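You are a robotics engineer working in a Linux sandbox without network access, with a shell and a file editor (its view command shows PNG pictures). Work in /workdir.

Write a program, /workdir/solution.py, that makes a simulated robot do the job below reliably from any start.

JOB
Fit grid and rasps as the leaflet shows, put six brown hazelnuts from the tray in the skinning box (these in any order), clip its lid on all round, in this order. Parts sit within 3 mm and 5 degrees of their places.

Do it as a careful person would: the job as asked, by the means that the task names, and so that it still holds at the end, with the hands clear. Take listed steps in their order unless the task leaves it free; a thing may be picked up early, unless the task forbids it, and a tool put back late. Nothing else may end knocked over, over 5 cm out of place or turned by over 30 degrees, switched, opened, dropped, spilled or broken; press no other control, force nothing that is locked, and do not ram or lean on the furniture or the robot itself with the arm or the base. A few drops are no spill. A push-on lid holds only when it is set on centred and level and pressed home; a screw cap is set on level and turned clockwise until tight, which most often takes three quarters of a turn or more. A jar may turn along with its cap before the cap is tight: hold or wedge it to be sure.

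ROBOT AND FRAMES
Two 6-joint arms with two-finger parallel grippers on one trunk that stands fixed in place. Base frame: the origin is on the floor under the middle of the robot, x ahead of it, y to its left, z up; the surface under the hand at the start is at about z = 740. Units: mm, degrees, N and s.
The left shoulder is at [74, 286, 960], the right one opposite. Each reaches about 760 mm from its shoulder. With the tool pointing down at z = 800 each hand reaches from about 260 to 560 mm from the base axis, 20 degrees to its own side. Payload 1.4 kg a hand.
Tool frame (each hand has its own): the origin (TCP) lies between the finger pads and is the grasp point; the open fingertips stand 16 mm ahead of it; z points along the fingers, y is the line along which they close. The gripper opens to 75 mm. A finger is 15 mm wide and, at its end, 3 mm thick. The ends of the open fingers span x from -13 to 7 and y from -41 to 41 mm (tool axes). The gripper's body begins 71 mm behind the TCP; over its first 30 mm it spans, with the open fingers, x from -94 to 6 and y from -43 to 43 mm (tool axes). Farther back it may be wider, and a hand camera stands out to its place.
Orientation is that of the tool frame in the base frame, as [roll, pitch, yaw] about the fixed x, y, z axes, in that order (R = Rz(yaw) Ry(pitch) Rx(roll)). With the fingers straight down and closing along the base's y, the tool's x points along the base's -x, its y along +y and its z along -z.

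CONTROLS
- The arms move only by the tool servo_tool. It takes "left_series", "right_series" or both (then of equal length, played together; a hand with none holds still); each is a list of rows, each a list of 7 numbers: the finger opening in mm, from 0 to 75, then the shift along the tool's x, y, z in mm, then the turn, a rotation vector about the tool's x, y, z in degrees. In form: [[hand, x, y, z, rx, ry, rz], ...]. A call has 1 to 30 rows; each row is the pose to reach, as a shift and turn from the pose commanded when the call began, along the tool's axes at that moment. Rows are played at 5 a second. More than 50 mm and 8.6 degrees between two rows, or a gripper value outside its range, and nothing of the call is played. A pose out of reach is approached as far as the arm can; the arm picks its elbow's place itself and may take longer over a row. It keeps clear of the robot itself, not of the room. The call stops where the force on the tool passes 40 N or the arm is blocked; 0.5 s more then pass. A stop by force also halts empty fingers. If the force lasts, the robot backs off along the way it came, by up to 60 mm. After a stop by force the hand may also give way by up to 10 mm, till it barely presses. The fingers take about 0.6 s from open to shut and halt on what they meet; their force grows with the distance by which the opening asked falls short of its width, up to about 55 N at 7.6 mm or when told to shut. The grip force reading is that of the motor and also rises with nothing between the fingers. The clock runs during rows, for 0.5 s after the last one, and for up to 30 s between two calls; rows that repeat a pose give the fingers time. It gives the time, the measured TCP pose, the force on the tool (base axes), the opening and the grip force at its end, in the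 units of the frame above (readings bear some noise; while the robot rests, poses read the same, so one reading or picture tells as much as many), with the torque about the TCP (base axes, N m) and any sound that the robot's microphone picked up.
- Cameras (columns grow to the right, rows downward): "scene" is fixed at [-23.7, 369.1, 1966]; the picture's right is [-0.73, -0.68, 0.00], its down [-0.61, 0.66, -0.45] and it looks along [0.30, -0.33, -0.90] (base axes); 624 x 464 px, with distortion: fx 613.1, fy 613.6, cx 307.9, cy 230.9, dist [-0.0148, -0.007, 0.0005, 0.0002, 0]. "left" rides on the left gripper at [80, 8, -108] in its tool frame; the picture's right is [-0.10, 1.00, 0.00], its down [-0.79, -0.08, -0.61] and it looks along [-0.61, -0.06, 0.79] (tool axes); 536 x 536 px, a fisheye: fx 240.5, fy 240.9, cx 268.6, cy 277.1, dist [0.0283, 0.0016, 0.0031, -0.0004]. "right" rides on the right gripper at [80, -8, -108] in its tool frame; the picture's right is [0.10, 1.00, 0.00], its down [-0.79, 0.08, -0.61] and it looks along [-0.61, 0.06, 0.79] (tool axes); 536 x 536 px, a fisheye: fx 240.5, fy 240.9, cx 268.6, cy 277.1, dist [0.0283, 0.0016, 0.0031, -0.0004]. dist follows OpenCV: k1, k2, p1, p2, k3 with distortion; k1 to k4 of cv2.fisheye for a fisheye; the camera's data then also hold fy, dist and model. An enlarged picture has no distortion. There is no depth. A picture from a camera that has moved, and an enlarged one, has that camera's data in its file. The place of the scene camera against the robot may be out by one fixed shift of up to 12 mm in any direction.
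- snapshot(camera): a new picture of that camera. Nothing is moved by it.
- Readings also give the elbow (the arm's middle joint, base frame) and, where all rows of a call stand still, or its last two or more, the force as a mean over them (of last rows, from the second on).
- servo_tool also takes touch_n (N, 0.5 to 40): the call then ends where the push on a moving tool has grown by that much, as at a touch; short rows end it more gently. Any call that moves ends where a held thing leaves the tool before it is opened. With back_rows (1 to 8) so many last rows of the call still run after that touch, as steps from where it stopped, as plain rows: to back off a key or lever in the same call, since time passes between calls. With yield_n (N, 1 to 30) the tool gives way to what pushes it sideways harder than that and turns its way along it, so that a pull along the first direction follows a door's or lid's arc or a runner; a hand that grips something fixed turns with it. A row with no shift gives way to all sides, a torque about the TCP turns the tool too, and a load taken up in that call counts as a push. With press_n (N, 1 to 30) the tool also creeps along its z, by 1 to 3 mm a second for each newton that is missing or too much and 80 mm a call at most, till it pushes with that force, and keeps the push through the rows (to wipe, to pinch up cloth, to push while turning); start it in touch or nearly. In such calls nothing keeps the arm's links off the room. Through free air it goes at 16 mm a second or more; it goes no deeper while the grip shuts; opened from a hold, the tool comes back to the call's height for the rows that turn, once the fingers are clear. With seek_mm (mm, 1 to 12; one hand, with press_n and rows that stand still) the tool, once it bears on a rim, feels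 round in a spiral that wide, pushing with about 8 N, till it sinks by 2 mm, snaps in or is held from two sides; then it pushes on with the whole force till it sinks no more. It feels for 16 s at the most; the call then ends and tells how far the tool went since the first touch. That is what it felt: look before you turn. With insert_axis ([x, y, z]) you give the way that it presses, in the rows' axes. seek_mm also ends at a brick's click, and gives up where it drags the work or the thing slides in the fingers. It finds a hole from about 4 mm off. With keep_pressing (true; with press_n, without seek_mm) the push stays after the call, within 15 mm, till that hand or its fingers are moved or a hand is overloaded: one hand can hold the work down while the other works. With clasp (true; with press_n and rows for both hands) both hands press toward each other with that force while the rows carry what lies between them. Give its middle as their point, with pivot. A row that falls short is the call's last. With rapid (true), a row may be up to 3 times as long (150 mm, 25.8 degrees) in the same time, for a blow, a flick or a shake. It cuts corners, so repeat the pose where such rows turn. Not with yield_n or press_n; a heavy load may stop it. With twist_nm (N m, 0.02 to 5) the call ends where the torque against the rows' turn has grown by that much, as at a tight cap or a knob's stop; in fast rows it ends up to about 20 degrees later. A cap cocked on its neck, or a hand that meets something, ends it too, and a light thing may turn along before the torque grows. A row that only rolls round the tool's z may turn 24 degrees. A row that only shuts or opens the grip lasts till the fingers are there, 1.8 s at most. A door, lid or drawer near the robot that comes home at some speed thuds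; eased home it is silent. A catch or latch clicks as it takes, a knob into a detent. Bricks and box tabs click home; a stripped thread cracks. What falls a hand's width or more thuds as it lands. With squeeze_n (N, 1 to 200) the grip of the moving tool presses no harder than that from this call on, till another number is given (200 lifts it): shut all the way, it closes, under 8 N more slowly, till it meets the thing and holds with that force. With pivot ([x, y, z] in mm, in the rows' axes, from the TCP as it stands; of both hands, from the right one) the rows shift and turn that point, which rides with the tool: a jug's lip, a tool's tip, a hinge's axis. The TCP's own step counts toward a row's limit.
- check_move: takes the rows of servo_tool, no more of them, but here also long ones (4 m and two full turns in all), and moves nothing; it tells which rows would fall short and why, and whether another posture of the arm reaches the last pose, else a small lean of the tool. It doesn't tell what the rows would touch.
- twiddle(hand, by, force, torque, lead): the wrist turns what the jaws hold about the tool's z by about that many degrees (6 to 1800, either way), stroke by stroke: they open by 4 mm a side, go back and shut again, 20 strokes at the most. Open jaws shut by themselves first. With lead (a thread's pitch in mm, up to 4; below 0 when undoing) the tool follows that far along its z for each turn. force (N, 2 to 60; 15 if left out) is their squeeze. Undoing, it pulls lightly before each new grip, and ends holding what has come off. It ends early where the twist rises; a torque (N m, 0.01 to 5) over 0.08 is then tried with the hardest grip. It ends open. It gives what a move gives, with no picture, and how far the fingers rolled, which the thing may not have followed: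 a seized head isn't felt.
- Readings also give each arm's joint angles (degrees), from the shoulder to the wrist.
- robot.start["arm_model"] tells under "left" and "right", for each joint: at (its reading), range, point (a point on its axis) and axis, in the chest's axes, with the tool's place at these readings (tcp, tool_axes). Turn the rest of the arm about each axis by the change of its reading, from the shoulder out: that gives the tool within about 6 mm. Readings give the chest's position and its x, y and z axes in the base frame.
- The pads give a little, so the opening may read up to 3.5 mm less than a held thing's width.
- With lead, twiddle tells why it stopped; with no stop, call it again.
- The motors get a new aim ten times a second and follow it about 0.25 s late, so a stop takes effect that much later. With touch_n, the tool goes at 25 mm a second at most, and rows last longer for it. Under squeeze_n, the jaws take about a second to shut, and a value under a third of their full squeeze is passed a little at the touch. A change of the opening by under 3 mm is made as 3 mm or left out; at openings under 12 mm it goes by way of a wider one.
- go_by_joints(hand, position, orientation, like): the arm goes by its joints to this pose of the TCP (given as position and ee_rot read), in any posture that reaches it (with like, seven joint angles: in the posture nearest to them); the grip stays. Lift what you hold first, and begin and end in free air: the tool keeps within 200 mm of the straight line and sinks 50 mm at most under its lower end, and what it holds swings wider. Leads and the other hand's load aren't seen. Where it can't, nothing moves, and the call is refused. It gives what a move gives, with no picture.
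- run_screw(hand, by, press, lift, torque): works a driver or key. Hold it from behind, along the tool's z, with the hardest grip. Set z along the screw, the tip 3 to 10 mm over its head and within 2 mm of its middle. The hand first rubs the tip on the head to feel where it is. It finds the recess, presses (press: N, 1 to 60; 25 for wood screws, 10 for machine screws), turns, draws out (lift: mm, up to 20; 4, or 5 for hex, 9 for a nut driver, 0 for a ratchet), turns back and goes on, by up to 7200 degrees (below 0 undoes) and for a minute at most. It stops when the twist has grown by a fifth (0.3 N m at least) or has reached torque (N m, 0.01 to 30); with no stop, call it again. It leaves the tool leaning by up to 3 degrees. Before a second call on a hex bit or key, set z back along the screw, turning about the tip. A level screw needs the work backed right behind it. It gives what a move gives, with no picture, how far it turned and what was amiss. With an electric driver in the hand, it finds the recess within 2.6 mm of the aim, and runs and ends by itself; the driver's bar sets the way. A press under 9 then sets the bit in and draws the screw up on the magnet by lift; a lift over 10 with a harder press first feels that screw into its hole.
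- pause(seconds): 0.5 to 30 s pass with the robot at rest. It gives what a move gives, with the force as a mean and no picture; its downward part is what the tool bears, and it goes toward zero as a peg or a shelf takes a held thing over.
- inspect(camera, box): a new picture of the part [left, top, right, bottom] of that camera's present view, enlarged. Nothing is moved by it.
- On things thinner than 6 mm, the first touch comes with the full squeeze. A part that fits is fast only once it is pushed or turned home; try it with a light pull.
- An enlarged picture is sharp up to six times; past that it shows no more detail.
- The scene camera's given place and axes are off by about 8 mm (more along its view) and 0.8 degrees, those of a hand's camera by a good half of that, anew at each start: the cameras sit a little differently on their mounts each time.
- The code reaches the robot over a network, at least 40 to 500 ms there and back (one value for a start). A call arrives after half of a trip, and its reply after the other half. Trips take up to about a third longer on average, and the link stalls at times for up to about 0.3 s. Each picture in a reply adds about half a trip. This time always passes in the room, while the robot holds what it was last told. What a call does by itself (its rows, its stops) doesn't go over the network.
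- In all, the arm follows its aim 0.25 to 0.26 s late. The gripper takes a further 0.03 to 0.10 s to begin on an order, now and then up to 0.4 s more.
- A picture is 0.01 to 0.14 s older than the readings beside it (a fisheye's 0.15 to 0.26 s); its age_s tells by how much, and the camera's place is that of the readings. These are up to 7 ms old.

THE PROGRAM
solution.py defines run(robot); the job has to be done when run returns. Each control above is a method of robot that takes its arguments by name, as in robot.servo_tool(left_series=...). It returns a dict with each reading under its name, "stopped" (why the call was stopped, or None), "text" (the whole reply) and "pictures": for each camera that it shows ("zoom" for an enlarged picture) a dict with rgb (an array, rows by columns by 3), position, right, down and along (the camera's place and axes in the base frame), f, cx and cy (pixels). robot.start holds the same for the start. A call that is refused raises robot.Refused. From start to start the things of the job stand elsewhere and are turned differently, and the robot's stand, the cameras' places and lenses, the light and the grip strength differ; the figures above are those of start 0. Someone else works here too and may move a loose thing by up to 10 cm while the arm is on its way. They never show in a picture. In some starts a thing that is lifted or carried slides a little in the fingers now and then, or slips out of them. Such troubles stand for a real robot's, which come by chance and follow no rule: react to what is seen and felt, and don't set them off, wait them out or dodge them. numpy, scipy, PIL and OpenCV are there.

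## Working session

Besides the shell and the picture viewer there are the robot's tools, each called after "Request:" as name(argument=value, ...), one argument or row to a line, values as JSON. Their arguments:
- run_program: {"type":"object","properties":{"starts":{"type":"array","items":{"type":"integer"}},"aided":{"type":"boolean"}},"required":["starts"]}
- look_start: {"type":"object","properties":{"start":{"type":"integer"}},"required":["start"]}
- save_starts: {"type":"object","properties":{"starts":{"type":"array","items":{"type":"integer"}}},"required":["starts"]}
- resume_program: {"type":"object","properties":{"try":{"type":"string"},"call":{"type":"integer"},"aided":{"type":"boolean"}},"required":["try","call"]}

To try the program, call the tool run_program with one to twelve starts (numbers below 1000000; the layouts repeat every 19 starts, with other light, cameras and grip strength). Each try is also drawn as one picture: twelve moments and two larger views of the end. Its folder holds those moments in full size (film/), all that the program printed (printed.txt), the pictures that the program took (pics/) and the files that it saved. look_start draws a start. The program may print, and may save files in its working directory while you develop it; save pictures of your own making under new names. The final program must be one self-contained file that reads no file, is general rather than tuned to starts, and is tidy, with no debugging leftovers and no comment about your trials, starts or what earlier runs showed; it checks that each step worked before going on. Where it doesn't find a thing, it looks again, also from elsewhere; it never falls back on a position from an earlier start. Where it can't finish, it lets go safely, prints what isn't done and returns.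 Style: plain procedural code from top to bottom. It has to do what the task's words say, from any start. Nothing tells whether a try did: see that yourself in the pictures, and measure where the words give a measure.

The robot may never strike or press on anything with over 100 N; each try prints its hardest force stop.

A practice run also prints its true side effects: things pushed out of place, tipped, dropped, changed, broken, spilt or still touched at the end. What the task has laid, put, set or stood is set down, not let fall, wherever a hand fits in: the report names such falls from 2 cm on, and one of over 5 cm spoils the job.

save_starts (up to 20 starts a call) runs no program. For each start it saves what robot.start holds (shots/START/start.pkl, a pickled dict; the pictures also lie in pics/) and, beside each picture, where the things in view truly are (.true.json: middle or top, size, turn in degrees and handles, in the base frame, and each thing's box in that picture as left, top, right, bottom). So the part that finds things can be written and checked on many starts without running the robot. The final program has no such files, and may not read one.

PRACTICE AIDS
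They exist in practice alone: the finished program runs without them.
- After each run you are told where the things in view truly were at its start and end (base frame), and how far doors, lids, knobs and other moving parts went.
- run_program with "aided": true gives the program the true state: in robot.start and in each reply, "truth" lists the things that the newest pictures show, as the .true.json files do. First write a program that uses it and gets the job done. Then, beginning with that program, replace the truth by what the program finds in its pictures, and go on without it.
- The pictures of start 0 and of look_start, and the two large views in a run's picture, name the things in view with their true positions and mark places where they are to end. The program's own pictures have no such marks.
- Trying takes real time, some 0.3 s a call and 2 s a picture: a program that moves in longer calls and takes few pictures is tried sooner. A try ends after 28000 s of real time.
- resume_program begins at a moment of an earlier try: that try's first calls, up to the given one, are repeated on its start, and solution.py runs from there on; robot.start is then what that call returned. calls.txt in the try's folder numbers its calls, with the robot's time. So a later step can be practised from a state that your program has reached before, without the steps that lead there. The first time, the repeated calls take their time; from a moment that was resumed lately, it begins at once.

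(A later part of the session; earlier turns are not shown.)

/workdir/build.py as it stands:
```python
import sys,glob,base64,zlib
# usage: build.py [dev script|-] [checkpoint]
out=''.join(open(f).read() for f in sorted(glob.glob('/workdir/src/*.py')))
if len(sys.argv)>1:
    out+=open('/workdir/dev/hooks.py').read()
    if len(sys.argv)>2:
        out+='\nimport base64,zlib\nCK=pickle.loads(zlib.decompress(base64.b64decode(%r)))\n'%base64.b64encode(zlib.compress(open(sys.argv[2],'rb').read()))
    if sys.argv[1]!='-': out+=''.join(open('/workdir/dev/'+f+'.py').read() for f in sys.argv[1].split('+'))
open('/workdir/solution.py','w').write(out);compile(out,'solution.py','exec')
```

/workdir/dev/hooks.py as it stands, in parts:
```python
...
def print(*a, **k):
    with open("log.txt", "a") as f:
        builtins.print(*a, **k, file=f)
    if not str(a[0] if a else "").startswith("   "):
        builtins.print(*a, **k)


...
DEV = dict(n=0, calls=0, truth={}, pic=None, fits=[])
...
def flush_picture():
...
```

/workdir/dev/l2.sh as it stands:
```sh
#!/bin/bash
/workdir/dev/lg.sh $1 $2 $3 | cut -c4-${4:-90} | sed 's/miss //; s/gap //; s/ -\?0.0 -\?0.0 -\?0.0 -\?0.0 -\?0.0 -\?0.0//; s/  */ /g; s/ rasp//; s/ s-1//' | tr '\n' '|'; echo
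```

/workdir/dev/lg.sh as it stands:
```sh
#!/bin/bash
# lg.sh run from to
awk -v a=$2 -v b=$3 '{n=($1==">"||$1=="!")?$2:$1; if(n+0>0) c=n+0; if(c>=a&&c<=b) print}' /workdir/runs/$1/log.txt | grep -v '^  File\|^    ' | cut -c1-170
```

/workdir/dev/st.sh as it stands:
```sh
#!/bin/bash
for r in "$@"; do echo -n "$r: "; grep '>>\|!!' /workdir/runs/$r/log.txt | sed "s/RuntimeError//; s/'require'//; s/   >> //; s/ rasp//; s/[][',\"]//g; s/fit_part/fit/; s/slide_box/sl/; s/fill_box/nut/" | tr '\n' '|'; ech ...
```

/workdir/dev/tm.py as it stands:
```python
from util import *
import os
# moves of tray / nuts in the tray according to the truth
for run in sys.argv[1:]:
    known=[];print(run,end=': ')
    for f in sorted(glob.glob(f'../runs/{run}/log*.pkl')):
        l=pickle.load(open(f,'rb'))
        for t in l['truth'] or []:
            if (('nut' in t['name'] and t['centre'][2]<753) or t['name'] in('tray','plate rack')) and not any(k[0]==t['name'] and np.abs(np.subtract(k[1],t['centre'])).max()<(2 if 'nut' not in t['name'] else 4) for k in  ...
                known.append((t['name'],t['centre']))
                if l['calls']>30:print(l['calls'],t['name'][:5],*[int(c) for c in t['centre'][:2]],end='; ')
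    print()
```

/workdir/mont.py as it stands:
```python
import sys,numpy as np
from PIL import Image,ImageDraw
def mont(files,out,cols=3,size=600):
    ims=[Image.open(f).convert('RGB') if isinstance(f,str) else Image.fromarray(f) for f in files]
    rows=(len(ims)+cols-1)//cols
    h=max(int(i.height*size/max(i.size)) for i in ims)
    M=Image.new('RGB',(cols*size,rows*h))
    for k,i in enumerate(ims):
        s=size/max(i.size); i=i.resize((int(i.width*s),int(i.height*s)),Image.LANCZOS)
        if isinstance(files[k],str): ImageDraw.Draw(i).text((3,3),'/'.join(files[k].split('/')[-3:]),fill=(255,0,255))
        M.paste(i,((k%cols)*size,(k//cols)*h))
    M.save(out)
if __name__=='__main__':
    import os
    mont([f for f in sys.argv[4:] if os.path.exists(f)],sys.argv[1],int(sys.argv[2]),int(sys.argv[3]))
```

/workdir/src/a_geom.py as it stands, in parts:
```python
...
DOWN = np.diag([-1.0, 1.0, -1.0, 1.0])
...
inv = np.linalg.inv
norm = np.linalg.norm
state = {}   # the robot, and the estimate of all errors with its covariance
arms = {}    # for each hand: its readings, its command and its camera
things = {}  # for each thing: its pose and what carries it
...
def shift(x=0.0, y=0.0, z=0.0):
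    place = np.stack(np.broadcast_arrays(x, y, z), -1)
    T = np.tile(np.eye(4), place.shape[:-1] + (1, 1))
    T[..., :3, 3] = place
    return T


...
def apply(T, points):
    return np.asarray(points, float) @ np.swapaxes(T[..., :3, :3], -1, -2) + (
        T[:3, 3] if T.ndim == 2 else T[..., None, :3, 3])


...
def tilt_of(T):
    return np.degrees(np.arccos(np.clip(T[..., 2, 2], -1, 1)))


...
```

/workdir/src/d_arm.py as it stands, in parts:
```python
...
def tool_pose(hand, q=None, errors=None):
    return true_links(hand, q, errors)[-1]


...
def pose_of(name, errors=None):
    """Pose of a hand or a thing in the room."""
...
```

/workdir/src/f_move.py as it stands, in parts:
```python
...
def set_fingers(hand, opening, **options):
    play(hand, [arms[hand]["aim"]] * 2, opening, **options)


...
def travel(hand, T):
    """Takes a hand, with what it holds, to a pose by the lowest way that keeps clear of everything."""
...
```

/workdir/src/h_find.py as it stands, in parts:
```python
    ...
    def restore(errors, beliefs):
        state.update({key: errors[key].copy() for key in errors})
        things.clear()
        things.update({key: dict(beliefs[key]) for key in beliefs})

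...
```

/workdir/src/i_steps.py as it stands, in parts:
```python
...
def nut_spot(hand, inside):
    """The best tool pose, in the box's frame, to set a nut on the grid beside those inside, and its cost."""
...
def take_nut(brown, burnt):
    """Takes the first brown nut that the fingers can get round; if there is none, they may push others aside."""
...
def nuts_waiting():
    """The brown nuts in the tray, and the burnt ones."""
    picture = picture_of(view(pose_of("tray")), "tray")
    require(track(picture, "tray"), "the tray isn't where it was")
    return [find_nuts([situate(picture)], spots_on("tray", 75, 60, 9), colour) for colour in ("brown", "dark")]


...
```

Request:
run_program(
  starts=[22,30,33,34,20,21,23,24,26,27],
  aided=true,
)

```text
start 22: the program did not end by itself; ended at 120 s after 58 calls; force stops 0; side effects: none; picture: runs/022_start22/film.png
truly, at the start (base frame, mm): skinning box middle [578.0, -32.0, 775.0], turned -82.0 degrees; grid middle [415.0, 7.0, 764.0], turned 3.0 degrees; rasp plate middle [642.0, -200.0, 768.0], turned 2.0 degrees; rasp plate middle [622.0, -336.0, 749.0], turned 119.0 degrees; brown hazelnut middle [428.0, -211.0, 749.0], turned -44.0 degrees; skinning box inside top [578.0, -32.0, 755.0], turned -82.0 degrees; brown hazelnut middle [358.0, -178.0, 749.0], turned 92.0 degrees; brown hazelnut middle [385.0, -155.0, 749.0], turned -41.0 degrees; brown hazelnut middle [411.0, -131.0, 749.0], turned -152.0 degrees; brown hazelnut middle [355.0, -141.0, 749.0], turned -17.0 degrees; brown hazelnut middle [393.0, -194.0, 749.0], turned 129.0 degrees; skinning box lid middle [528.0, 198.0, 757.0], turned -119.0 degrees; skinning box front clip middle [464.0, 234.0, 746.0],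 turned to 0.0 degrees (shut 0.0, open 90.0); skinning box left clip middle [578.0, 289.0, 746.0], turned to 0.0 degrees (shut 0.0, open 90.0); burnt hazelnut middle [369.0, -219.0, 749.0], turned 76.0 degrees; skinning box right clip middle [479.0, 108.0, 746.0], turned to 0.0 degrees (shut 0.0, open 90.0)
truly, at the end (base frame, mm): skinning box middle [578.0, -32.0, 775.0], turned -82.0 degrees; grid middle [415.0, 7.0, 764.0], turned 3.0 degrees; rasp plate middle [642.0, -200.0, 768.0], turned 2.0 degrees; rasp plate middle [622.0, -336.0, 749.0], turned 119.0 degrees; brown hazelnut middle [428.0, -211.0, 749.0], turned -44.0 degrees; skinning box inside top [578.0, -32.0, 755.0], turned -82.0 degrees; brown hazelnut middle [358.0, -178.0, 749.0], turned 92.0 degrees; brown hazelnut middle [385.0, -155.0, 749.0], turned -41.0 degrees; brown hazelnut middle [411.0, -131.0, 749.0], turned -152.0 degrees; brown hazelnut middle [355.0, -141.0, 749.0], turned -17.0 degrees; brown hazelnut middle [393.0, -194.0, 749.0], turned 129.0 degrees; skinning box lid middle [528.0, 198.0, 757.0], turned -119.0 degrees; plate rack middle [585.0, -245.0, 759.0], turned -90.0 degrees; burnt hazelnut middle [369.0, -219.0, 749.0], turned 76.0 degrees; burnt hazelnut middle [424.0, -169.0, 749.0], turned 11.0 degrees; tray middle [392.0, -173.0, 748.0], turned 103.0 degrees
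truly, parts that move: skinning box front clip turns from 0 (shut) to 90 (open) degrees: 0 at the start, 0 to 0 on the way, 0 at the end; skinning box left clip turns from 0 (shut) to 90 (open) degrees: 0 at the start, 0 to 0 on the way, 0 at the end; skinning box right clip turns from 0 (shut) to 90 (open) degrees: 0 at the start, 0 to 0 on the way, 0 at the end; skinning box back clip turns from 0 (shut) to 90 (open) degrees: 0 at the start, 0 to 0 on the way, 0 at the end

start 30: the program ran to its end; ended at 1009 s after 482 calls; force stops 0; side effects: none; picture: runs/022_start30/film.png
truly, at the start (base frame, mm): skinning box middle [531.0, 155.0, 775.0], turned -69.0 degrees; grid middle [373.0, 156.0, 764.0], turned -92.0 degrees; rasp plate middle [592.0, -6.0, 756.0], turned -94.0 degrees; rasp plate middle [576.0, -136.0, 776.0], turned -94.0 degrees; brown hazelnut middle [419.0, -107.0, 749.0], turned 118.0 degrees; skinning box inside top [531.0, 155.0, 755.0], turned -69.0 degrees; brown hazelnut middle [387.0, -121.0, 749.0], turned 7.0 degrees; brown hazelnut middle [399.0, -39.0, 749.0], turned 115.0 degrees; brown hazelnut middle [426.0, -67.0, 749.0], turned -72.0 degrees; brown hazelnut middle [453.0, -95.0, 749.0], turned -109.0 degrees; brown hazelnut middle [443.0, -131.0, 749.0], turned 142.0 degrees; skinning box lid middle [551.0, 380.0, 757.0], turned -81.0 degrees; burnt hazelnut middle [388.0, -79.0, 749.0], turned 170.0 degrees; tray middle [419.0, -88.0, 748.0], turned -98.0 degrees; burnt hazelnut middle [457.0, -53.0, 749.0], turned -125.0 degrees; plate rack middle [578.0, -108.0, 759.0], turned -94.0 degrees
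truly, at the end (base frame, mm): skinning box middle [541.0, 121.0, 775.0], turned -62.0 degrees; grid middle [541.0, 121.0, 768.0], turned -63.0 degrees; rasp plate middle [570.0, 69.0, 772.0], turned -62.0 degrees; rasp plate middle [513.0, 174.0, 772.0], turned 118.0 degrees; brown hazelnut middle [497.0, 114.0, 762.0], turned -166.0 degrees; skinning box inside top [541.0, 121.0, 755.0], turned -62.0 degrees; brown hazelnut middle [526.0, 122.0, 762.0], turned -36.0 degrees; brown hazelnut middle [596.0, 112.0, 762.0], turned 136.0 degrees; brown hazelnut middle [525.0, 104.0, 762.0], turned 8.0 degrees; brown hazelnut middle [508.0, 101.0, 762.0], turned -162.0 degrees; brown hazelnut middle [521.0, 139.0, 762.0], turned -84.0 degrees; skinning box lid middle [541.0, 121.0, 822.0], turned 118.0 degrees; skinning box right clip middle [498.0, 203.0, 800.0], turned to 90.0 degrees (shut 0.0, open 90.0)
truly, parts that move: skinning box front clip turns from 0 (shut) to 90 (open) degrees: 0 at the start, 0 to 90 on the way, 90 at the end; skinning box right clip turns from 0 (shut) to 90 (open) degrees: 0 at the start, 0 to 90 on the way, 90 at the end; skinning box left clip turns from 0 (shut) to 90 (open) degrees: 0 at the start, 0 to 90 on the way, 90 at the end; skinning box back clip turns from 0 (shut) to 90 (open) degrees: 0 at the start, 0 to 90 on the way, 90 at the end
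Setback: the right camera doesn't find the things from close by

start 33: the program ran to its end; ended at 834 s after 374 calls; force stops 0; side effects: none; picture: runs/022_start33/film.png
truly, at the start (base frame, mm): skinning box middle [487.0, 126.0, 775.0], turned -98.0 degrees; grid middle [326.0, 177.0, 764.0], turned -165.0 degrees; rasp plate middle [536.0, -44.0, 776.0], turned -89.0 degrees; rasp plate middle [526.0, -172.0, 768.0], turned 74.0 degrees; brown hazelnut middle [380.0, -125.0, 749.0], turned 151.0 degrees; skinning box inside top [487.0, 126.0, 755.0], turned -98.0 degrees; brown hazelnut middle [354.0, -64.0, 749.0], turned -63.0 degrees; brown hazelnut middle [323.0, -123.0, 749.0], turned 16.0 degrees; brown hazelnut middle [323.0, -41.0, 749.0], turned 124.0 degrees; brown hazelnut middle [384.0, -87.0, 749.0], turned -100.0 degrees; brown hazelnut middle [353.0, -104.0, 749.0], turned 127.0 degrees; skinning box lid middle [456.0, 370.0, 757.0], turned 158.0 degrees; burnt hazelnut middle [318.0, -82.0, 749.0], turned 179.0 degrees; tray middle [350.0, -85.0, 748.0], turned -90.0 degrees; burnt hazelnut middle [382.0, -45.0, 749.0], turned -116.0 degrees; skinning box back clip middle [429.0, 302.0, 746.0], turned to 0.0 degrees (shut 0.0, open 90.0)
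truly, at the end (base frame, mm): skinning box middle [483.0, 125.0, 775.0], turned -97.0 degrees; grid middle [482.0, 124.0, 768.0], turned 83.0 degrees; rasp plate middle [476.0, 66.0, 772.0], turned -97.0 degrees; rasp plate middle [491.0, 184.0, 772.0], turned 83.0 degrees; brown hazelnut middle [514.0, 144.0, 763.0], turned -106.0 degrees; brown hazelnut middle [522.0, 179.0, 762.0], turned -99.0 degrees; brown hazelnut middle [532.0, 168.0, 763.0], turned 172.0 degrees; brown hazelnut middle [528.0, 134.0, 762.0], turned 87.0 degrees; skinning box lid middle [483.0, 125.0, 822.0], turned 83.0 degrees; skinning box right clip middle [495.0, 216.0, 800.0], turned to 90.0 degrees (shut 0.0, open 90.0); skinning box back clip middle [421.0, 133.0, 800.0], turned to 90.0 degrees (shut 0.0, open 90.0)
truly, parts that move: skinning box back clip turns from 0 (shut) to 90 (open) degrees: 0 at the start, 0 to 90 on the way, 90 at the end; skinning box right clip turns from 0 (shut) to 90 (open) degrees: 0 at the start, 0 to 90 on the way, 90 at the end; skinning box left clip turns from 0 (shut) to 90 (open) degrees: 0 at the start, 0 to 90 on the way, 90 at the end; skinning box front clip turns from 0 (shut) to 90 (open) degrees: 0 at the start, 0 to 90 on the way, 90 at the end

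start 34: the program did not end by itself; ended at 134 s after 56 calls; force stops 0; side effects: none; picture: runs/022_start34/film.png
truly, at the start (base frame, mm): skinning box middle [549.0, 98.0, 775.0], turned -91.0 degrees; grid middle [537.0, 314.0, 764.0], turned 75.0 degrees; rasp plate middle [529.0, -39.0, 776.0], turned -80.0 degrees; rasp plate middle [555.0, -155.0, 768.0], turned -79.0 degrees; brown hazelnut middle [391.0, -80.0, 749.0], turned -94.0 degrees; skinning box inside top [549.0, 98.0, 755.0], turned -91.0 degrees; brown hazelnut middle [362.0, -101.0, 749.0], turned 134.0 degrees; brown hazelnut middle [390.0, -118.0, 749.0], turned 158.0 degrees; brown hazelnut middle [358.0, -61.0, 749.0], turned -56.0 degrees; brown hazelnut middle [324.0, -41.0, 749.0], turned 131.0 degrees; brown hazelnut middle [334.0, -123.0, 749.0], turned 23.0 degrees; skinning box lid middle [348.0, 344.0, 757.0], turned -123.0 degrees; burnt hazelnut middle [324.0, -83.0, 749.0], turned -175.0 degrees; skinning box right clip middle [291.0, 258.0, 746.0], turned to 0.0 degrees (shut 0.0, open 90.0); tray middle [357.0, -82.0, 748.0], turned -83.0 degrees; skinning box back clip middle [409.0, 304.0, 746.0], turned to 0.0 degrees (shut 0.0, open 90.0)
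truly, at the end (base frame, mm): skinning box middle [549.0, 98.0, 775.0], turned -91.0 degrees; grid middle [537.0, 314.0, 764.0], turned 75.0 degrees; rasp plate middle [529.0, -39.0, 776.0], turned -80.0 degrees; rasp plate middle [555.0, -155.0, 768.0], turned -79.0 degrees; brown hazelnut middle [391.0, -80.0, 749.0], turned -94.0 degrees; skinning box inside top [549.0, 98.0, 755.0], turned -91.0 degrees; brown hazelnut middle [362.0, -101.0, 749.0], turned 134.0 degrees; brown hazelnut middle [390.0, -118.0, 749.0], turned 158.0 degrees; brown hazelnut middle [358.0, -61.0, 749.0], turned -56.0 degrees; brown hazelnut middle [324.0, -41.0, 749.0], turned 131.0 degrees; brown hazelnut middle [334.0, -123.0, 749.0], turned 23.0 degrees; skinning box lid middle [348.0, 344.0, 757.0], turned -123.0 degrees; skinning box front clip middle [286.0, 385.0, 746.0], turned to 0.0 degrees (shut 0.0, open 90.0); skinning box left clip middle [405.0, 431.0, 746.0], turned to 0.0 degrees (shut 0.0, open 90.0); skinning box right clip middle [291.0, 258.0, 746.0], turned to 0.0 degrees (shut 0.0, open 90.0); skinning box back clip middle [409.0, 304.0, 746.0], turned to 0.0 degrees (shut 0.0, open 90.0)
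truly, parts that move: skinning box right clip turns from 0 (shut) to 90 (open) degrees: 0 at the start, 0 to 0 on the way, 0 at the end; skinning box back clip turns from 0 (shut) to 90 (open) degrees: 0 at the start, 0 to 0 on the way, 0 at the end; skinning box front clip turns from 0 (shut) to 90 (open) degrees: 0 at the start, 0 to 0 on the way, 0 at the end; skinning box left clip turns from 0 (shut) to 90 (open) degrees: 0 at the start, 0 to 0 on the way, 0 at the end

start 20: the program ran to its end; ended at 881 s after 405 calls; force stops 0; side effects: none; picture: runs/022_start20/film.png
truly, at the start (base frame, mm): skinning box middle [485.0, 71.0, 775.0], turned -88.0 degrees; grid middle [297.0, 96.0, 764.0], turned -172.0 degrees; rasp plate middle [482.0, -102.0, 776.0], turned -90.0 degrees; rasp plate middle [482.0, -162.0, 776.0], turned -90.0 degrees; brown hazelnut middle [306.0, -121.0, 749.0], turned -59.0 degrees; skinning box inside top [485.0, 71.0, 755.0], turned -88.0 degrees; brown hazelnut middle [280.0, -182.0, 749.0], turned 20.0 degrees; brown hazelnut middle [309.0, -161.0, 749.0], turned 132.0 degrees; brown hazelnut middle [337.0, -179.0, 749.0], turned 155.0 degrees; brown hazelnut middle [339.0, -141.0, 749.0], turned -96.0 degrees; brown hazelnut middle [274.0, -99.0, 749.0], turned 128.0 degrees; skinning box lid middle [389.0, 319.0, 757.0], turned 118.0 degrees; tray middle [304.0, -142.0, 748.0], turned -85.0 degrees; burnt hazelnut middle [272.0, -141.0, 749.0], turned -177.0 degrees; burnt hazelnut middle [333.0, -100.0, 749.0], turned -112.0 degrees; plate rack middle [482.0, -134.0, 759.0], turned -90.0 degrees
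truly, at the end (base frame, mm): skinning box middle [472.0, 73.0, 775.0], turned -89.0 degrees; grid middle [472.0, 74.0, 768.0], turned -88.0 degrees; rasp plate middle [472.0, 134.0, 772.0], turned 91.0 degrees; rasp plate middle [472.0, 13.0, 772.0], turned -89.0 degrees; brown hazelnut middle [465.0, 132.0, 763.0], turned -119.0 degrees; skinning box inside top [472.0, 73.0, 755.0], turned -89.0 degrees; brown hazelnut middle [468.0, 104.0, 762.0], turned -144.0 degrees; brown hazelnut middle [491.0, 41.0, 763.0], turned 93.0 degrees; brown hazelnut middle [504.0, 65.0, 762.0], turned -46.0 degrees; brown hazelnut middle [455.0, 74.0, 762.0], turned -109.0 degrees; brown hazelnut middle [489.0, 60.0, 762.0], turned 129.0 degrees; skinning box lid middle [472.0, 73.0, 822.0], turned -89.0 degrees; burnt hazelnut middle [272.0, -141.0, 749.0], turned -177.0 degrees; tray middle [304.0, -142.0, 748.0], turned -85.0 degrees; skinning box left clip middle [470.0, 166.0, 800.0], turned to 90.0 degrees (shut 0.0, open 90.0); burnt hazelnut middle [333.0, -99.0, 749.0], turned -112.0 degrees
truly, parts that move: skinning box left clip turns from 0 (shut) to 90 (open) degrees: 0 at the start, 0 to 90 on the way, 90 at the end; skinning box back clip turns from 0 (shut) to 90 (open) degrees: 0 at the start, 0 to 90 on the way, 90 at the end; skinning box front clip turns from 0 (shut) to 90 (open) degrees: 0 at the start, 0 to 90 on the way, 90 at the end; skinning box right clip turns from 0 (shut) to 90 (open) degrees: 0 at the start, 0 to 90 on the way, 90 at the end

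start 21: the program ran to its end; ended at 975 s after 403 calls; force stops 0; side effects: none; picture: runs/022_start21/film.png
truly, at the start (base frame, mm): skinning box middle [503.0, 54.0, 775.0], turned 77.0 degrees; grid middle [330.0, 64.0, 764.0], turned -102.0 degrees; rasp plate middle [532.0, -182.0, 776.0], turned -88.0 degrees; rasp plate middle [555.0, -237.0, 776.0], turned 79.0 degrees; brown hazelnut middle [387.0, -189.0, 749.0], turned -103.0 degrees; skinning box inside top [503.0, 54.0, 755.0], turned 77.0 degrees; brown hazelnut middle [381.0, -226.0, 749.0], turned 149.0 degrees; brown hazelnut middle [325.0, -222.0, 749.0], turned 14.0 degrees; brown hazelnut middle [358.0, -165.0, 749.0], turned -66.0 degrees; brown hazelnut middle [356.0, -204.0, 749.0], turned 125.0 degrees; brown hazelnut middle [328.0, -139.0, 749.0], turned 122.0 degrees; skinning box lid middle [398.0, 302.0, 757.0], turned 111.0 degrees; burnt hazelnut middle [321.0, -181.0, 749.0], turned 176.0 degrees; tray middle [353.0, -185.0, 748.0], turned -92.0 degrees; burnt hazelnut middle [387.0, -147.0, 749.0], turned -119.0 degrees; plate rack middle [533.0, -214.0, 759.0], turned -88.0 degrees
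truly, at the end (base frame, mm): skinning box middle [486.0, 54.0, 775.0], turned 77.0 degrees; grid middle [484.0, 53.0, 768.0], turned -103.0 degrees; rasp plate middle [472.0, -5.0, 772.0], turned -103.0 degrees; rasp plate middle [500.0, 112.0, 772.0], turned 78.0 degrees; brown hazelnut middle [498.0, 11.0, 762.0], turned -151.0 degrees; skinning box inside top [486.0, 54.0, 755.0], turned 77.0 degrees; brown hazelnut middle [430.0, 10.0, 763.0], turned 104.0 degrees; brown hazelnut middle [528.0, 73.0, 763.0], turned -115.0 degrees; brown hazelnut middle [530.0, 59.0, 762.0], turned 115.0 degrees; brown hazelnut middle [537.0, 101.0, 762.0], turned -175.0 degrees; skinning box lid middle [486.0, 54.0, 822.0], turned 77.0 degrees; burnt hazelnut middle [320.0, -181.0, 749.0], turned 176.0 degrees; tray middle [352.0, -185.0, 748.0], turned -92.0 degrees; burnt hazelnut middle [386.0, -146.0, 749.0], turned -119.0 degrees; plate rack middle [533.0, -214.0, 759.0], turned -88.0 degrees; skinning box right clip middle [506.0, 144.0, 800.0], turned to 90.0 degrees (shut 0.0, open 90.0)
truly, parts that move: skinning box back clip turns from 0 (shut) to 90 (open) degrees: 0 at the start, 0 to 90 on the way, 90 at the end; skinning box left clip turns from 0 (shut) to 90 (open) degrees: 0 at the start, 0 to 90 on the way, 90 at the end; skinning box front clip turns from 0 (shut) to 90 (open) degrees: 0 at the start, 0 to 90 on the way, 90 at the end; skinning box right clip turns from 0 (shut) to 90 (open) degrees: 0 at the start, 0 to 90 on the way, 90 at the end

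start 23: the program ran to its end; ended at 973 s after 455 calls; force stops 0; side effects: skin burnt2 was pushed out of place; picture: runs/022_start23/film.png
truly, at the start (base frame, mm): skinning box middle [583.0, -22.0, 775.0], turned -87.0 degrees; grid middle [388.0, 24.0, 764.0], turned 58.0 degrees; rasp plate middle [561.0, -183.0, 776.0], turned -112.0 degrees; rasp plate middle [631.0, -283.0, 768.0], turned 8.0 degrees; brown hazelnut middle [399.0, -219.0, 749.0], turned 126.0 degrees; skinning box inside top [583.0, -22.0, 755.0], turned -87.0 degrees; brown hazelnut middle [425.0, -239.0, 749.0], turned 150.0 degrees; brown hazelnut middle [369.0, -237.0, 749.0], turned 15.0 degrees; brown hazelnut middle [400.0, -179.0, 749.0], turned -64.0 degrees; brown hazelnut middle [370.0, -154.0, 749.0], turned 123.0 degrees; brown hazelnut middle [430.0, -202.0, 749.0], turned -101.0 degrees; skinning box lid middle [462.0, 262.0, 757.0], turned 42.0 degrees; burnt hazelnut middle [364.0, -196.0, 749.0], turned 178.0 degrees; tray middle [396.0, -200.0, 748.0], turned -91.0 degrees; skinning box back clip middle [412.0, 316.0, 746.0], turned to 0.0 degrees (shut 0.0, open 90.0); burnt hazelnut middle [429.0, -160.0, 749.0], turned -117.0 degrees
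truly, at the end (base frame, mm): skinning box middle [559.0, -1.0, 775.0], turned -86.0 degrees; grid middle [558.0, 0.0, 768.0], turned 94.0 degrees; rasp plate middle [563.0, -61.0, 772.0], turned -86.0 degrees; rasp plate middle [555.0, 58.0, 772.0], turned 94.0 degrees; brown hazelnut middle [591.0, -41.0, 762.0], turned 180.0 degrees; skinning box inside top [559.0, -1.0, 755.0], turned -86.0 degrees; brown hazelnut middle [555.0, 55.0, 762.0], turned -159.0 degrees; brown hazelnut middle [599.0, 47.0, 762.0], turned -112.0 degrees; brown hazelnut middle [536.0, 2.0, 762.0], turned 177.0 degrees; brown hazelnut middle [560.0, -28.0, 762.0], turned 164.0 degrees; brown hazelnut middle [602.0, 19.0, 763.0], turned -66.0 degrees; skinning box lid middle [559.0, -1.0, 822.0], turned -86.0 degrees; burnt hazelnut middle [364.0, -197.0, 749.0], turned 178.0 degrees; tray middle [396.0, -202.0, 748.0], turned -90.0 degrees; burnt hazelnut middle [435.0, -173.0, 749.0], turned -156.0 degrees; plate rack middle [549.0, -212.0, 759.0], turned -112.0 degrees
truly, parts that move: skinning box back clip turns from 0 (shut) to 90 (open) degrees: 0 at the start, 0 to 90 on the way, 90 at the end; skinning box left clip turns from 0 (shut) to 90 (open) degrees: 0 at the start, 0 to 90 on the way, 90 at the end; skinning box right clip turns from 0 (shut) to 90 (open) degrees: 0 at the start, 0 to 90 on the way, 90 at the end; skinning box front clip turns from 0 (shut) to 90 (open) degrees: 0 at the start, 0 to 90 on the way, 90 at the end
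Setback: the box isn't where it was
Setback: the box isn't where it was

start 24: the program ran to its end; ended at 889 s after 386 calls; force stops 0; side effects: none; picture: runs/022_start24/film.png
truly, at the start (base frame, mm): skinning box middle [609.0, -21.0, 775.0], turned -94.0 degrees; grid middle [442.0, 63.0, 764.0], turned -143.0 degrees; rasp plate middle [649.0, -188.0, 768.0], turned 93.0 degrees; rasp plate middle [650.0, -285.0, 776.0], turned -86.0 degrees; brown hazelnut middle [433.0, -265.0, 749.0], turned -141.0 degrees; brown hazelnut middle [454.0, -232.0, 749.0], turned 32.0 degrees; brown hazelnut middle [474.0, -200.0, 749.0], turned -5.0 degrees; brown hazelnut middle [515.0, -258.0, 749.0], turned 111.0 degrees; brown hazelnut middle [511.0, -201.0, 749.0], turned -114.0 degrees; brown hazelnut middle [493.0, -230.0, 749.0], turned -138.0 degrees; skinning box lid middle [525.0, 284.0, 757.0], turned -156.0 degrees; burnt hazelnut middle [432.0, -206.0, 749.0], turned -21.0 degrees; tray middle [475.0, -234.0, 748.0], turned 5.0 degrees; burnt hazelnut middle [475.0, -267.0, 749.0], turned -86.0 degrees; skinning box front clip middle [495.0, 351.0, 746.0], turned to 0.0 degrees (shut 0.0, open 90.0); skinning box right clip middle [431.0, 242.0, 746.0], turned to 0.0 degrees (shut 0.0, open 90.0)
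truly, at the end (base frame, mm): skinning box middle [582.0, -32.0, 775.0], turned -95.0 degrees; grid middle [580.0, -33.0, 768.0], turned -95.0 degrees; rasp plate middle [586.0, 27.0, 772.0], turned 85.0 degrees; rasp plate middle [575.0, -92.0, 772.0], turned -95.0 degrees; brown hazelnut middle [598.0, 15.0, 762.0], turned -56.0 degrees; skinning box inside top [582.0, -32.0, 755.0], turned -95.0 degrees; brown hazelnut middle [583.0, -10.0, 762.0], turned 30.0 degrees; brown hazelnut middle [606.0, -30.0, 762.0], turned 165.0 degrees; brown hazelnut middle [546.0, -31.0, 762.0], turned 112.0 degrees; brown hazelnut middle [623.0, -32.0, 762.0], turned -99.0 degrees; brown hazelnut middle [561.0, -28.0, 762.0], turned 145.0 degrees; skinning box lid middle [582.0, -32.0, 822.0], turned 85.0 degrees; burnt hazelnut middle [475.0, -266.0, 749.0], turned -86.0 degrees; tray middle [475.0, -234.0, 748.0], turned 5.0 degrees; burnt hazelnut middle [438.0, -201.0, 749.0], turned -43.0 degrees
truly, parts that move: skinning box front clip turns from 0 (shut) to 90 (open) degrees: 0 at the start, 0 to 90 on the way, 90 at the end; skinning box right clip turns from 0 (shut) to 90 (open) degrees: 0 at the start, 0 to 90 on the way, 90 at the end; skinning box back clip turns from 0 (shut) to 90 (open) degrees: 0 at the start, 0 to 90 on the way, 90 at the end; skinning box left clip turns from 0 (shut) to 90 (open) degrees: 0 at the start, 0 to 90 on the way, 90 at the end

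start 26: the program ran to its end; ended at 950 s after 401 calls; force stops 0; side effects: none; picture: runs/022_start26/film.png
truly, at the start (base frame, mm): skinning box middle [435.0, -76.0, 775.0], turned -1.0 degrees; grid middle [334.0, 91.0, 764.0], turned -24.0 degrees; rasp plate middle [281.0, -78.0, 768.0], turned -14.0 degrees; rasp plate middle [487.0, -275.0, 776.0], turned -113.0 degrees; brown hazelnut middle [339.0, -291.0, 749.0], turned 154.0 degrees; skinning box inside top [435.0, -76.0, 755.0], turned -1.0 degrees; brown hazelnut middle [277.0, -211.0, 749.0], turned 127.0 degrees; brown hazelnut middle [309.0, -233.0, 749.0], turned -60.0 degrees; brown hazelnut middle [282.0, -293.0, 749.0], turned 19.0 degrees; brown hazelnut middle [341.0, -254.0, 749.0], turned -97.0 degrees; brown hazelnut middle [311.0, -273.0, 749.0], turned 131.0 degrees; skinning box lid middle [382.0, 259.0, 757.0], turned -14.0 degrees; burnt hazelnut middle [274.0, -253.0, 749.0], turned -178.0 degrees; tray middle [307.0, -254.0, 748.0], turned -86.0 degrees; burnt hazelnut middle [337.0, -212.0, 749.0], turned -113.0 degrees; plate rack middle [498.0, -249.0, 759.0], turned -113.0 degrees
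truly, at the end (base frame, mm): skinning box middle [436.0, -80.0, 775.0], turned -2.0 degrees; grid middle [436.0, -80.0, 768.0], turned -3.0 degrees; rasp plate middle [496.0, -82.0, 772.0], turned -2.0 degrees; rasp plate middle [375.0, -79.0, 772.0], turned 178.0 degrees; brown hazelnut middle [424.0, -108.0, 762.0], turned 50.0 degrees; skinning box inside top [436.0, -80.0, 755.0], turned -2.0 degrees; brown hazelnut middle [436.0, -95.0, 762.0], turned -8.0 degrees; brown hazelnut middle [491.0, -40.0, 762.0], turned -63.0 degrees; brown hazelnut middle [438.0, -51.0, 762.0], turned -157.0 degrees; brown hazelnut middle [422.0, -47.0, 763.0], turned 111.0 degrees; brown hazelnut middle [378.0, -84.0, 763.0], turned 60.0 degrees; skinning box lid middle [436.0, -80.0, 822.0], turned -2.0 degrees; burnt hazelnut middle [274.0, -251.0, 749.0], turned -178.0 degrees; tray middle [307.0, -252.0, 748.0], turned -86.0 degrees; burnt hazelnut middle [336.0, -210.0, 749.0], turned -112.0 degrees; plate rack middle [498.0, -249.0, 759.0], turned -113.0 degrees
truly, parts that move: skinning box front clip turns from 0 (shut) to 90 (open) degrees: 0 at the start, 0 to 90 on the way, 90 at the end; skinning box left clip turns from 0 (shut) to 90 (open) degrees: 0 at the start, 0 to 90 on the way, 90 at the end; skinning box back clip turns from 0 (shut) to 90 (open) degrees: 0 at the start, 0 to 90 on the way, 90 at the end; skinning box right clip turns from 0 (shut) to 90 (open) degrees: 0 at the start, 0 to 90 on the way, 90 at the end

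start 27: the program ran to its end; ended at 753 s after 355 calls; force stops 0; side effects: none; picture: runs/022_start27/film.png
truly, at the start (base frame, mm): skinning box middle [463.0, -83.0, 775.0], turned 74.0 degrees; grid middle [288.0, -98.0, 764.0], turned -105.0 degrees; rasp plate middle [465.0, -223.0, 768.0], turned -81.0 degrees; rasp plate middle [475.0, -329.0, 776.0], turned -88.0 degrees; brown hazelnut middle [270.0, -263.0, 749.0], turned 125.0 degrees; skinning box inside top [463.0, -83.0, 755.0], turned 74.0 degrees; brown hazelnut middle [333.0, -309.0, 749.0], turned -99.0 degrees; brown hazelnut middle [329.0, -346.0, 749.0], turned 152.0 degrees; brown hazelnut middle [302.0, -287.0, 749.0], turned -62.0 degrees; brown hazelnut middle [273.0, -346.0, 749.0], turned 17.0 degrees; brown hazelnut middle [302.0, -326.0, 749.0], turned 129.0 degrees; skinning box lid middle [328.0, 214.0, 757.0], turned -120.0 degrees; burnt hazelnut middle [266.0, -305.0, 749.0], turned -180.0 degrees; tray middle [299.0, -308.0, 748.0], turned -88.0 degrees; skinning box right clip middle [277.0, 124.0, 746.0], turned to 0.0 degrees (shut 0.0, open 90.0); burnt hazelnut middle [330.0, -267.0, 749.0], turned -115.0 degrees
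truly, at the end (base frame, mm): skinning box middle [449.0, -84.0, 775.0], turned 74.0 degrees; grid middle [448.0, -83.0, 768.0], turned -106.0 degrees; rasp plate middle [464.0, -27.0, 772.0], turned 74.0 degrees; rasp plate middle [433.0, -142.0, 772.0], turned -106.0 degrees; brown hazelnut middle [428.0, -121.0, 762.0], turned 180.0 degrees; skinning box inside top [449.0, -84.0, 755.0], turned 74.0 degrees; brown hazelnut middle [425.0, -139.0, 762.0], turned 160.0 degrees; brown hazelnut middle [407.0, -99.0, 762.0], turned 20.0 degrees; brown hazelnut middle [493.0, -84.0, 762.0], turned 44.0 degrees; brown hazelnut middle [411.0, -114.0, 762.0], turned 73.0 degrees; brown hazelnut middle [463.0, -79.0, 762.0], turned -56.0 degrees; skinning box lid middle [449.0, -84.0, 822.0], turned 74.0 degrees; burnt hazelnut middle [266.0, -303.0, 749.0], turned -180.0 degrees; tray middle [298.0, -305.0, 748.0], turned -88.0 degrees; burnt hazelnut middle [329.0, -264.0, 749.0], turned -115.0 degrees; plate rack middle [474.0, -301.0, 759.0], turned -88.0 degrees
truly, parts that move: skinning box right clip turns from 0 (shut) to 90 (open) degrees: 0 at the start, 0 to 90 on the way, 90 at the end; skinning box back clip turns from 0 (shut) to 90 (open) degrees: 0 at the start, 0 to 90 on the way, 90 at the end; skinning box front clip turns from 0 (shut) to 90 (open) degrees: 0 at the start, 0 to 90 on the way, 90 at the end; skinning box left clip turns from 0 (shut) to 90 (open) degrees: 0 at the start, 0 to 90 on the way, 90 at the end
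```

```bash
cd /workdir; for r in 22 34; do ls runs/022_start$r | grep -v "^o0\|^log0" | tr '\n' ' '; echo; tail -c 600 runs/022_start$r/printed.txt; tail -n 2 runs/022_start$r/calls.txt | cut -c1-200; tail -n 2 runs/022_start$r/log.txt | cut -c1-120; done; free -m; dev/st.sh 022_start23 022_start30; cd dev; python3 tm.py 022_start23 022_start24 022_start26 022_start27 022_start21 022_start20 022_start33 022_start30; du -sh ../runs; df -h .. | tail -1
```

```text
calls.txt ck_020.pkl film film.png log.txt moves.pkl pics printed.txt solution.py 
57 120.2 s servo_tool
58 120.3 s snapshot
    58 l grid: ok 1.00/30 s2 0.6 0.1 -1.1 -0.1 -0.1 -0.0
    58 r grid: ok 1.00/28 s1 -0.1 -0.4 -0.1 0.0 -0.0 -0.0
calls.txt ck_020.pkl film film.png log.txt moves.pkl pics printed.txt solution.py 
55 133.7 s servo_tool
56 133.9 s snapshot
    56 l box: ok 0.85/100 s2 -0.9 -0.6 -1.4 0.1 0.1 -0.2
    56 r box: NO 0.00/0 s-1 0.0 0.0 0.0 -0.0 -0.0 0.0
               total        used        free      shared  buff/cache   available
Mem:            3984         377        2779          13        1062        3606
Swap:              0           0           0
022_start23: 6 survey|20 calibrate|42 survey|65 fit grid|65 sl|93 fit first|93 sl|   !! 119 (the box isnt where it was) fit lower_into_box |122 survey|139 fit first|   !! 160 (the box isnt where it was) fit check_box |165 survey|187 fit second|187 sl|217 nut|235 nut|253 nut|271 nut|290 nut|308 nut|326 nut|345 stray_nuts|365 fit_lid|365 sl|390 clip_lid|432 put_box_back|432 sl|
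022_start30: 6 survey|20 calibrate|   !! 41 (the right camera doesnt find the things from close by) calibrate |46 survey|61 calibrate|82 survey|105 fit grid|105 sl|134 fit first|134 sl|157 hand_over left first|157 put_down left first|168 sl|215 fit second|215 sl|266 nut|286 nut|305 nut|324 nut|343 nut|362 nut|383 nut|390 fit_lid|390 sl|416 clip_lid|449 put_box_back|449 sl|462 sl|
022_start23: 266 burnt 434 -165; 285 tray 396 -202; 303 burnt 438 -172; 
022_start24: 281 burnt 438 -201; 
022_start26: 280 tray 307 -252; 
022_start27: 190 tray 299 -306; 
022_start21: 
022_start20: 
022_start33: 
022_start30: 
5.4G	../runs
/dev/vda        252G  6.9G   75G   9% /
```

```bash
cd /workdir && dmesg 2>/dev/null | grep -i "killed process" | tail -3 | cut -c1-200; cat dev/td2.py; dev/l2.sh 022_start23 112 119; dev/l2.sh 022_start23 139 160;  dev/l2.sh 022_start30 21 41
```

```text
from td import *
for run in sys.argv[1:]:
    P,seen=load(run,0);s.things.clear();t0=time.time()
    s.state.update(calibrated=False);s.state.pop('table',0);s.state.pop('leaflet',0)
    s.survey_pictures=lambda:[s.sightlines(p) for p in P]
    try:s.survey()
    except RuntimeError as e:print(e)
    print(run,'%.0f'%(time.time()-t0),' | '.join(n[:4]+' '+err(s.kind_of(n),s.pose_of(n),seen) for n in s.things),'| leaf',err('leaflet',s.state['leaflet'],seen),flush=True)
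112 r first: ok 1.00/71 s4 -1.8 -0.9 1.6 0.0 0.2 0.1|> 113 r 1.7 -0.2 1.7 26.6|> 114 r -0.4 -1.4 -0.2 26.6|> 116 r -1.3 0.1 -3.8 3.1 [307.8 194.2 40.3]|117 r first: ok 1.00/57 s3 -1.2 1.6 0.8 0.4 0.3 -0.0|119 r first: ok 0.95/36 s1 -0.4 0.2 -0.0 0.0 0.3 0.0|119 r box: NO 0.62/38|119 r box: NO 0.55/27|!! 119 RuntimeError("the box isn't where it was") ['fit_part', 'lower_into_box', 'requi|back: the box isn't where it was|
139 l box: ok 0.88/152 s5 1.3 0.9 0.5 -0.2 -0.4 -0.0|139 l grid: ok 1.00/238 s1 -1.3 -0.4 0.1 1.0 -0.7 -0.1|found lid [ 451. 260. 740. -0. -0. -138.]; grid [418. 9. 744. 0. -1. -87.]; |>> 139 fit_part first|142 r first: ok 0.95/38 s1 -0.2 0.1 -0.1 0.0 0.1 -0.0|142 r box: ok 0.68/53 s25 -6.0 -2.5 -0.6 0.0 0.1 0.2|> 143 r -0.6 -0.4 -0.3 3.1 [-69.5 -0.9 92.7]|> 144 r -0.1 0.4 1.7 3.1 [-70.5 -0.1 84.7]|145 r first: ok 1.00/49 s1 0.0 0.1 -0.2 0.0 -0.1 -0.0|145 r box: ok 0.72/57 s3 0.4 -0.3 -0.0 -0.0 0.1 0.2|> 146 r -0.5 0.0 -2.1 3.1 [-70.1 -0.7 71.9]|147 r first: ok 0.98/47 s1 0.1 0.0 -0.0 -0.0 -0.2 -0.0|147 r box: ok 0.66/34 s4 0.5 0.4 0.2 -0.1 0.1 -0.1|> 148 r 0.3 0.6 1.0 3.1 [-70.5 0.2 65. ]|149 r first: ok 0.97/43 s0 -0.1 0.0 -0.1 0.0 0.0 -0.0|149 r box: ok 0.71/43 s4 0.8 0.4 -0.2 -0.1 0.1 -0.1|> 150 r 0.0 0.7 0.1 3.1 [-70.8 0.1 52.1]|151 r first: ok 1.00/38 s2 -0.3 0.1 -0.2 0.1 0.3 -0.0|151 r box: ok 0.77/52 s2 -0.3 0.1 -0.0 0.0 0.1 -0.0|> 152 r 0.6 1.0 0.6 3.1 [-71.3 0.7 28.7]|153 r first: ok 1.00/33 s1 -0.2 0.0 -0.2 0.0 0.2 0.0|153 r box: ok 0.88/76 s1 -0.7 -0.2 -0.1 0.0 0.0 -0.1|> 154 r -0.6 1.3 0.7 3.1 [-71.8 -0.3 4.9]|> 156 r 0.6 0.4 1.8 3.1 [-71. -0.8 3.2]|> 158 r -1.2 -2.3 -1.2 17.1|160 r box: NO 0.62/53|160 r box: NO 0.62/53|!! 160 RuntimeError("the box isn't where it was") ['fit_part', 'check_box', 'require']|back: the box isn't where it was|
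23 l grid: ok 0.99/341 s0 0.1 0.6 0.2 0.1 0.1 -0.0|25 l box: ok 0.91/205 s3 1.7 0.1 1.0 0.5 -0.2 0.1|27 l box: NO 0.61/63|29 l grid: ok 0.99/426 s1 1.0 0.8 -0.1 0.2 -0.2 -0.0|34 r grid: ok 0.97/258 s0 4.1 0.4 5.1 0.2 0.3 0.1|36 r box: NO 0.58/55|38 r box: NO 0.57/55|40 r grid: ok 0.97/224 s0 -0.1 0.0 0.4 0.1 -0.0 -0.1|!! 41 RuntimeError("the right camera doesn't find the things from close by") ['calibrat|back: the right camera doesn't find the things from close by|
```

```bash
cd /workdir && rm -f v/*; python3 mont.py v/a.jpg 3 420 runs/022_start23/o{119,160,345}.jpg runs/022_start30/o0{27,36,38}.jpg
```

```text
(no output)
```

View /workdir/v/a.jpg

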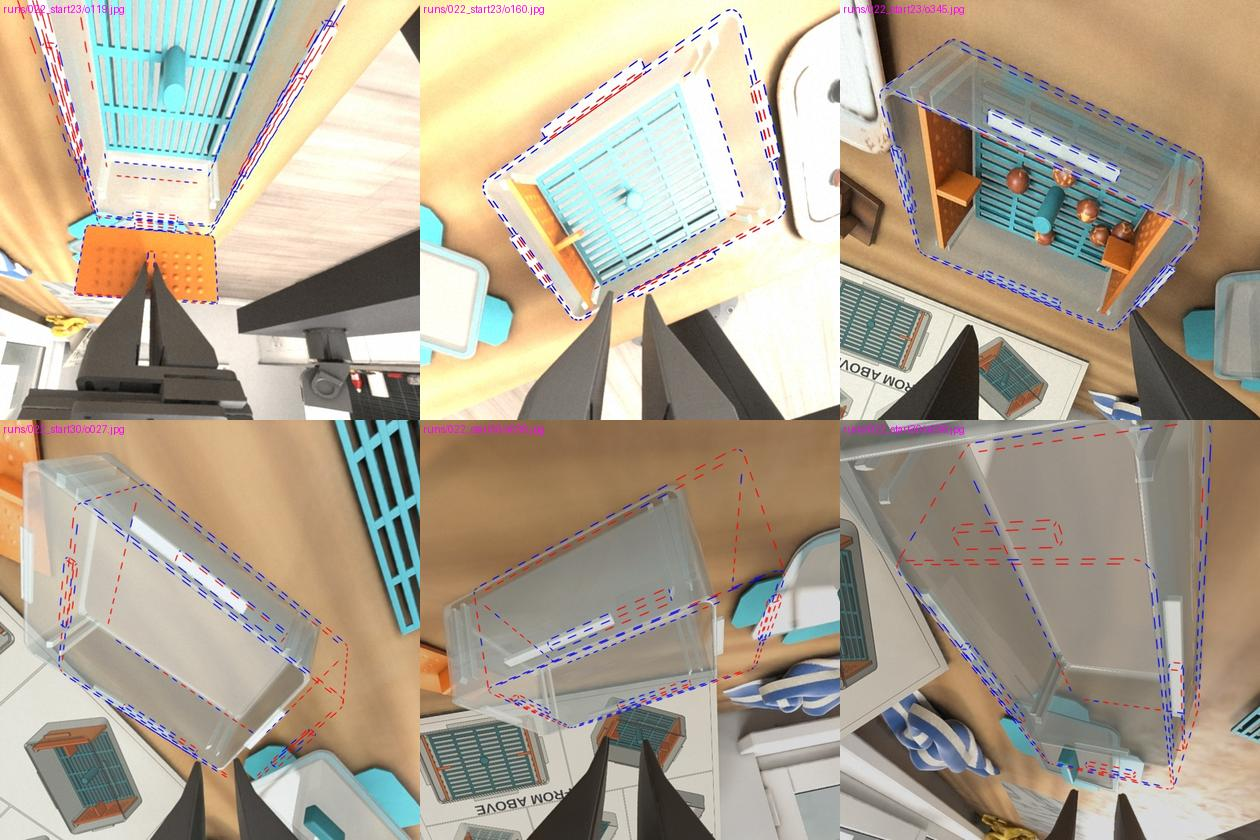

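```bash
cd /workdir && dev/l2.sh 022_start23 253 266; dev/l2.sh 022_start23 272 285; dev/l2.sh 022_start23 291 303; dev/l2.sh 022_start24 268 281; dev/l2.sh 022_start27 178 190; ls runs/022_start23/o2[5-9]* runs/022_start24/o2[67]* | sed 's/.*\/o//' | tr '\n' ' '
```

```text
> 253 r -0.5 -0.4 -1.7 20.6|>> 253 fill_box|255 r tray: ok 0.88/34 s2 1.0 0.8 0.2 0.1 -0.1 0.3|> 258 r -0.4 -0.3 0.3 27.6|> 260 r -0.0 -0.1 -0.0 27.6|> 262 r 1.4 0.2 -0.3 16.4 [190.9 -38.5 18.9]|> 264 r -1.0 -0.3 0.0 16.4 [191.4 -40. 42.1]|266 r box: ok 0.68/44 s3 -1.8 -0.9 -0.2 0.0 0.1 0.1|266 r grid: ok 0.96/160 s3 0.0 -0.1 0.4 -0.0 -0.2 -0.0|
273 r tray: ok 0.86/33 s1 0.8 0.1 0.1 0.0 -0.1 0.1|> 277 r -2.5 0.2 -1.6 28.3|> 279 r -0.1 0.2 0.6 28.3|> 281 r 0.0 0.7 -0.7 15.4 [232.7 -42. 18.5]|> 283 r -0.5 0.1 -0.3 15.0 [232.8 -41.7 41.7]|285 r box: ok 0.68/46 s10 0.8 -0.7 -0.8 -0.4 0.0 -0.1|285 r grid: ok 0.99/178 s1 -0.1 0.5 0.2 0.1 -0.0 0.0|
292 r tray: ok 0.88/34 s2 1.4 -0.7 -0.1 -0.0 -0.1 0.0|> 295 r -0.1 0.3 -0.3 28.0|> 297 r 0.5 -0.5 0.4 28.0|> 299 r 0.1 -0.5 -1.2 16.8 [255. -17.5 18.1]|> 301 r 0.7 0.5 0.0 16.4 [254. -15.8 41.3]|303 r box: ok 0.74/54 s6 -0.2 -1.3 -1.1 -0.1 0.0 -0.1|303 r grid: ok 1.00/156 s0 -0.0 -0.2 -0.1 -0.0 -0.0 0.0|
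268 r tray: ok 0.84/35 s0 -0.4 -0.2 0.2 -0.0 0.1 -0.0|> 272 r -0.3 -0.7 1.2 28.2|> 274 r -2.0 -0.4 -0.6 28.2|> 275 r 0.4 -0.4 -0.4 28.2|> 277 r -0.3 0.0 -0.2 15.7 [260.7 21.9 18.9]|> 279 r 0.4 0.0 0.3 15.4 [260.6 22.5 41. ]|281 r box: ok 0.84/102 s19 -1.4 -1.4 -0.9 -0.5 0.4 0.1|281 r grid: ok 0.87/91 s7 1.0 0.4 0.3 0.1 -0.1 -0.1|
> 179 r 0.6 0.7 -0.0 15.4 [-291.9 52. 18.6]|> 181 r 0.7 0.8 0.5 14.8 [-291. 51.1 41.6]|183 r box: ok 0.99/203 s1 0.4 -1.3 0.3 -0.2 -0.1 0.0|183 r grid: ok 0.90/53 s2 0.4 0.4 -0.2 -0.2 -0.0 0.0|> 184 r 1.7 -0.3 -2.1 14.8 [-29.5 -1.1 88.2]|> 185 r -0.6 0.0 0.7 14.8 [-29.7 1.1 26.1]|> 186 r -0.3 -0.3 -0.0 14.8|> 188 r 1.4 -0.0 0.6 19.9|>> 188 fill_box|190 r tray: ok 0.93/45 s4 0.7 0.3 0.2 0.1 0.0 0.5|
255.jpg 257.jpg 259.jpg 266.jpg 273.jpg 276.jpg 278.jpg 285.jpg 292.jpg 294.jpg 296.jpg 261.jpg 268.jpg 271.jpg 273.jpg 
```

```bash
cd /workdir && cat > dev/x5.py <<'EOF'


_play3 = play
LAST = []


def play(h, *a, **k):
    r = _play3(h, *a, **k)
    if tool_pose(h)[2, 3] < 800:
        state["robot"].snapshot(camera=h)
        now = [(t["name"][:3], np.array(t["centre"])) for t in DEV["last"] if ("nut" in t["name"] or t["name"] == "tray") and t["centre"][1] < -120]
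        ch = []
        for n, c in now:
            d = min([c - b for m, b in LAST if m == n], key=norm, default=np.zeros(3))
            if d.any() and norm(d) < 25:
                ch.append(n + str(d.astype(int).tolist()).replace(" ", ""))
        LAST[:] = now
        tip = apply(tool_pose(h), (1, 0, 16))
        near = min([c for n, c in now if n == "bro"], key=lambda c: norm(c - tip))
        OUT.append(f"z{tip[2]-740:.1f} g{arms[h]['gap']:.0f} " + (str(apply(inv(tool_pose(h)), near).round(1).tolist()).replace(" ", "") if tip[2] < 750 else "") + " ".join(ch))
    return r


OUT = []


def run(robot):
    restore(robot, CK)
    for i in range(4):
        LAST.clear(); OUT.clear()
        h = take_nut(*nuts_waiting())
        print("N", round(tilt_of(tool_pose(h) @ DOWN)), "|".join(OUT))
        travel(h, shift(z=70) @ pose_of("box") @ nut_spot(h, [])[0])
        set_fingers(h, 22)
        del things["nut"]
    flush_picture()
EOF
python3 build.py x5 runs/022_start23/ck_253.pkl
```

```text
(no output)
```

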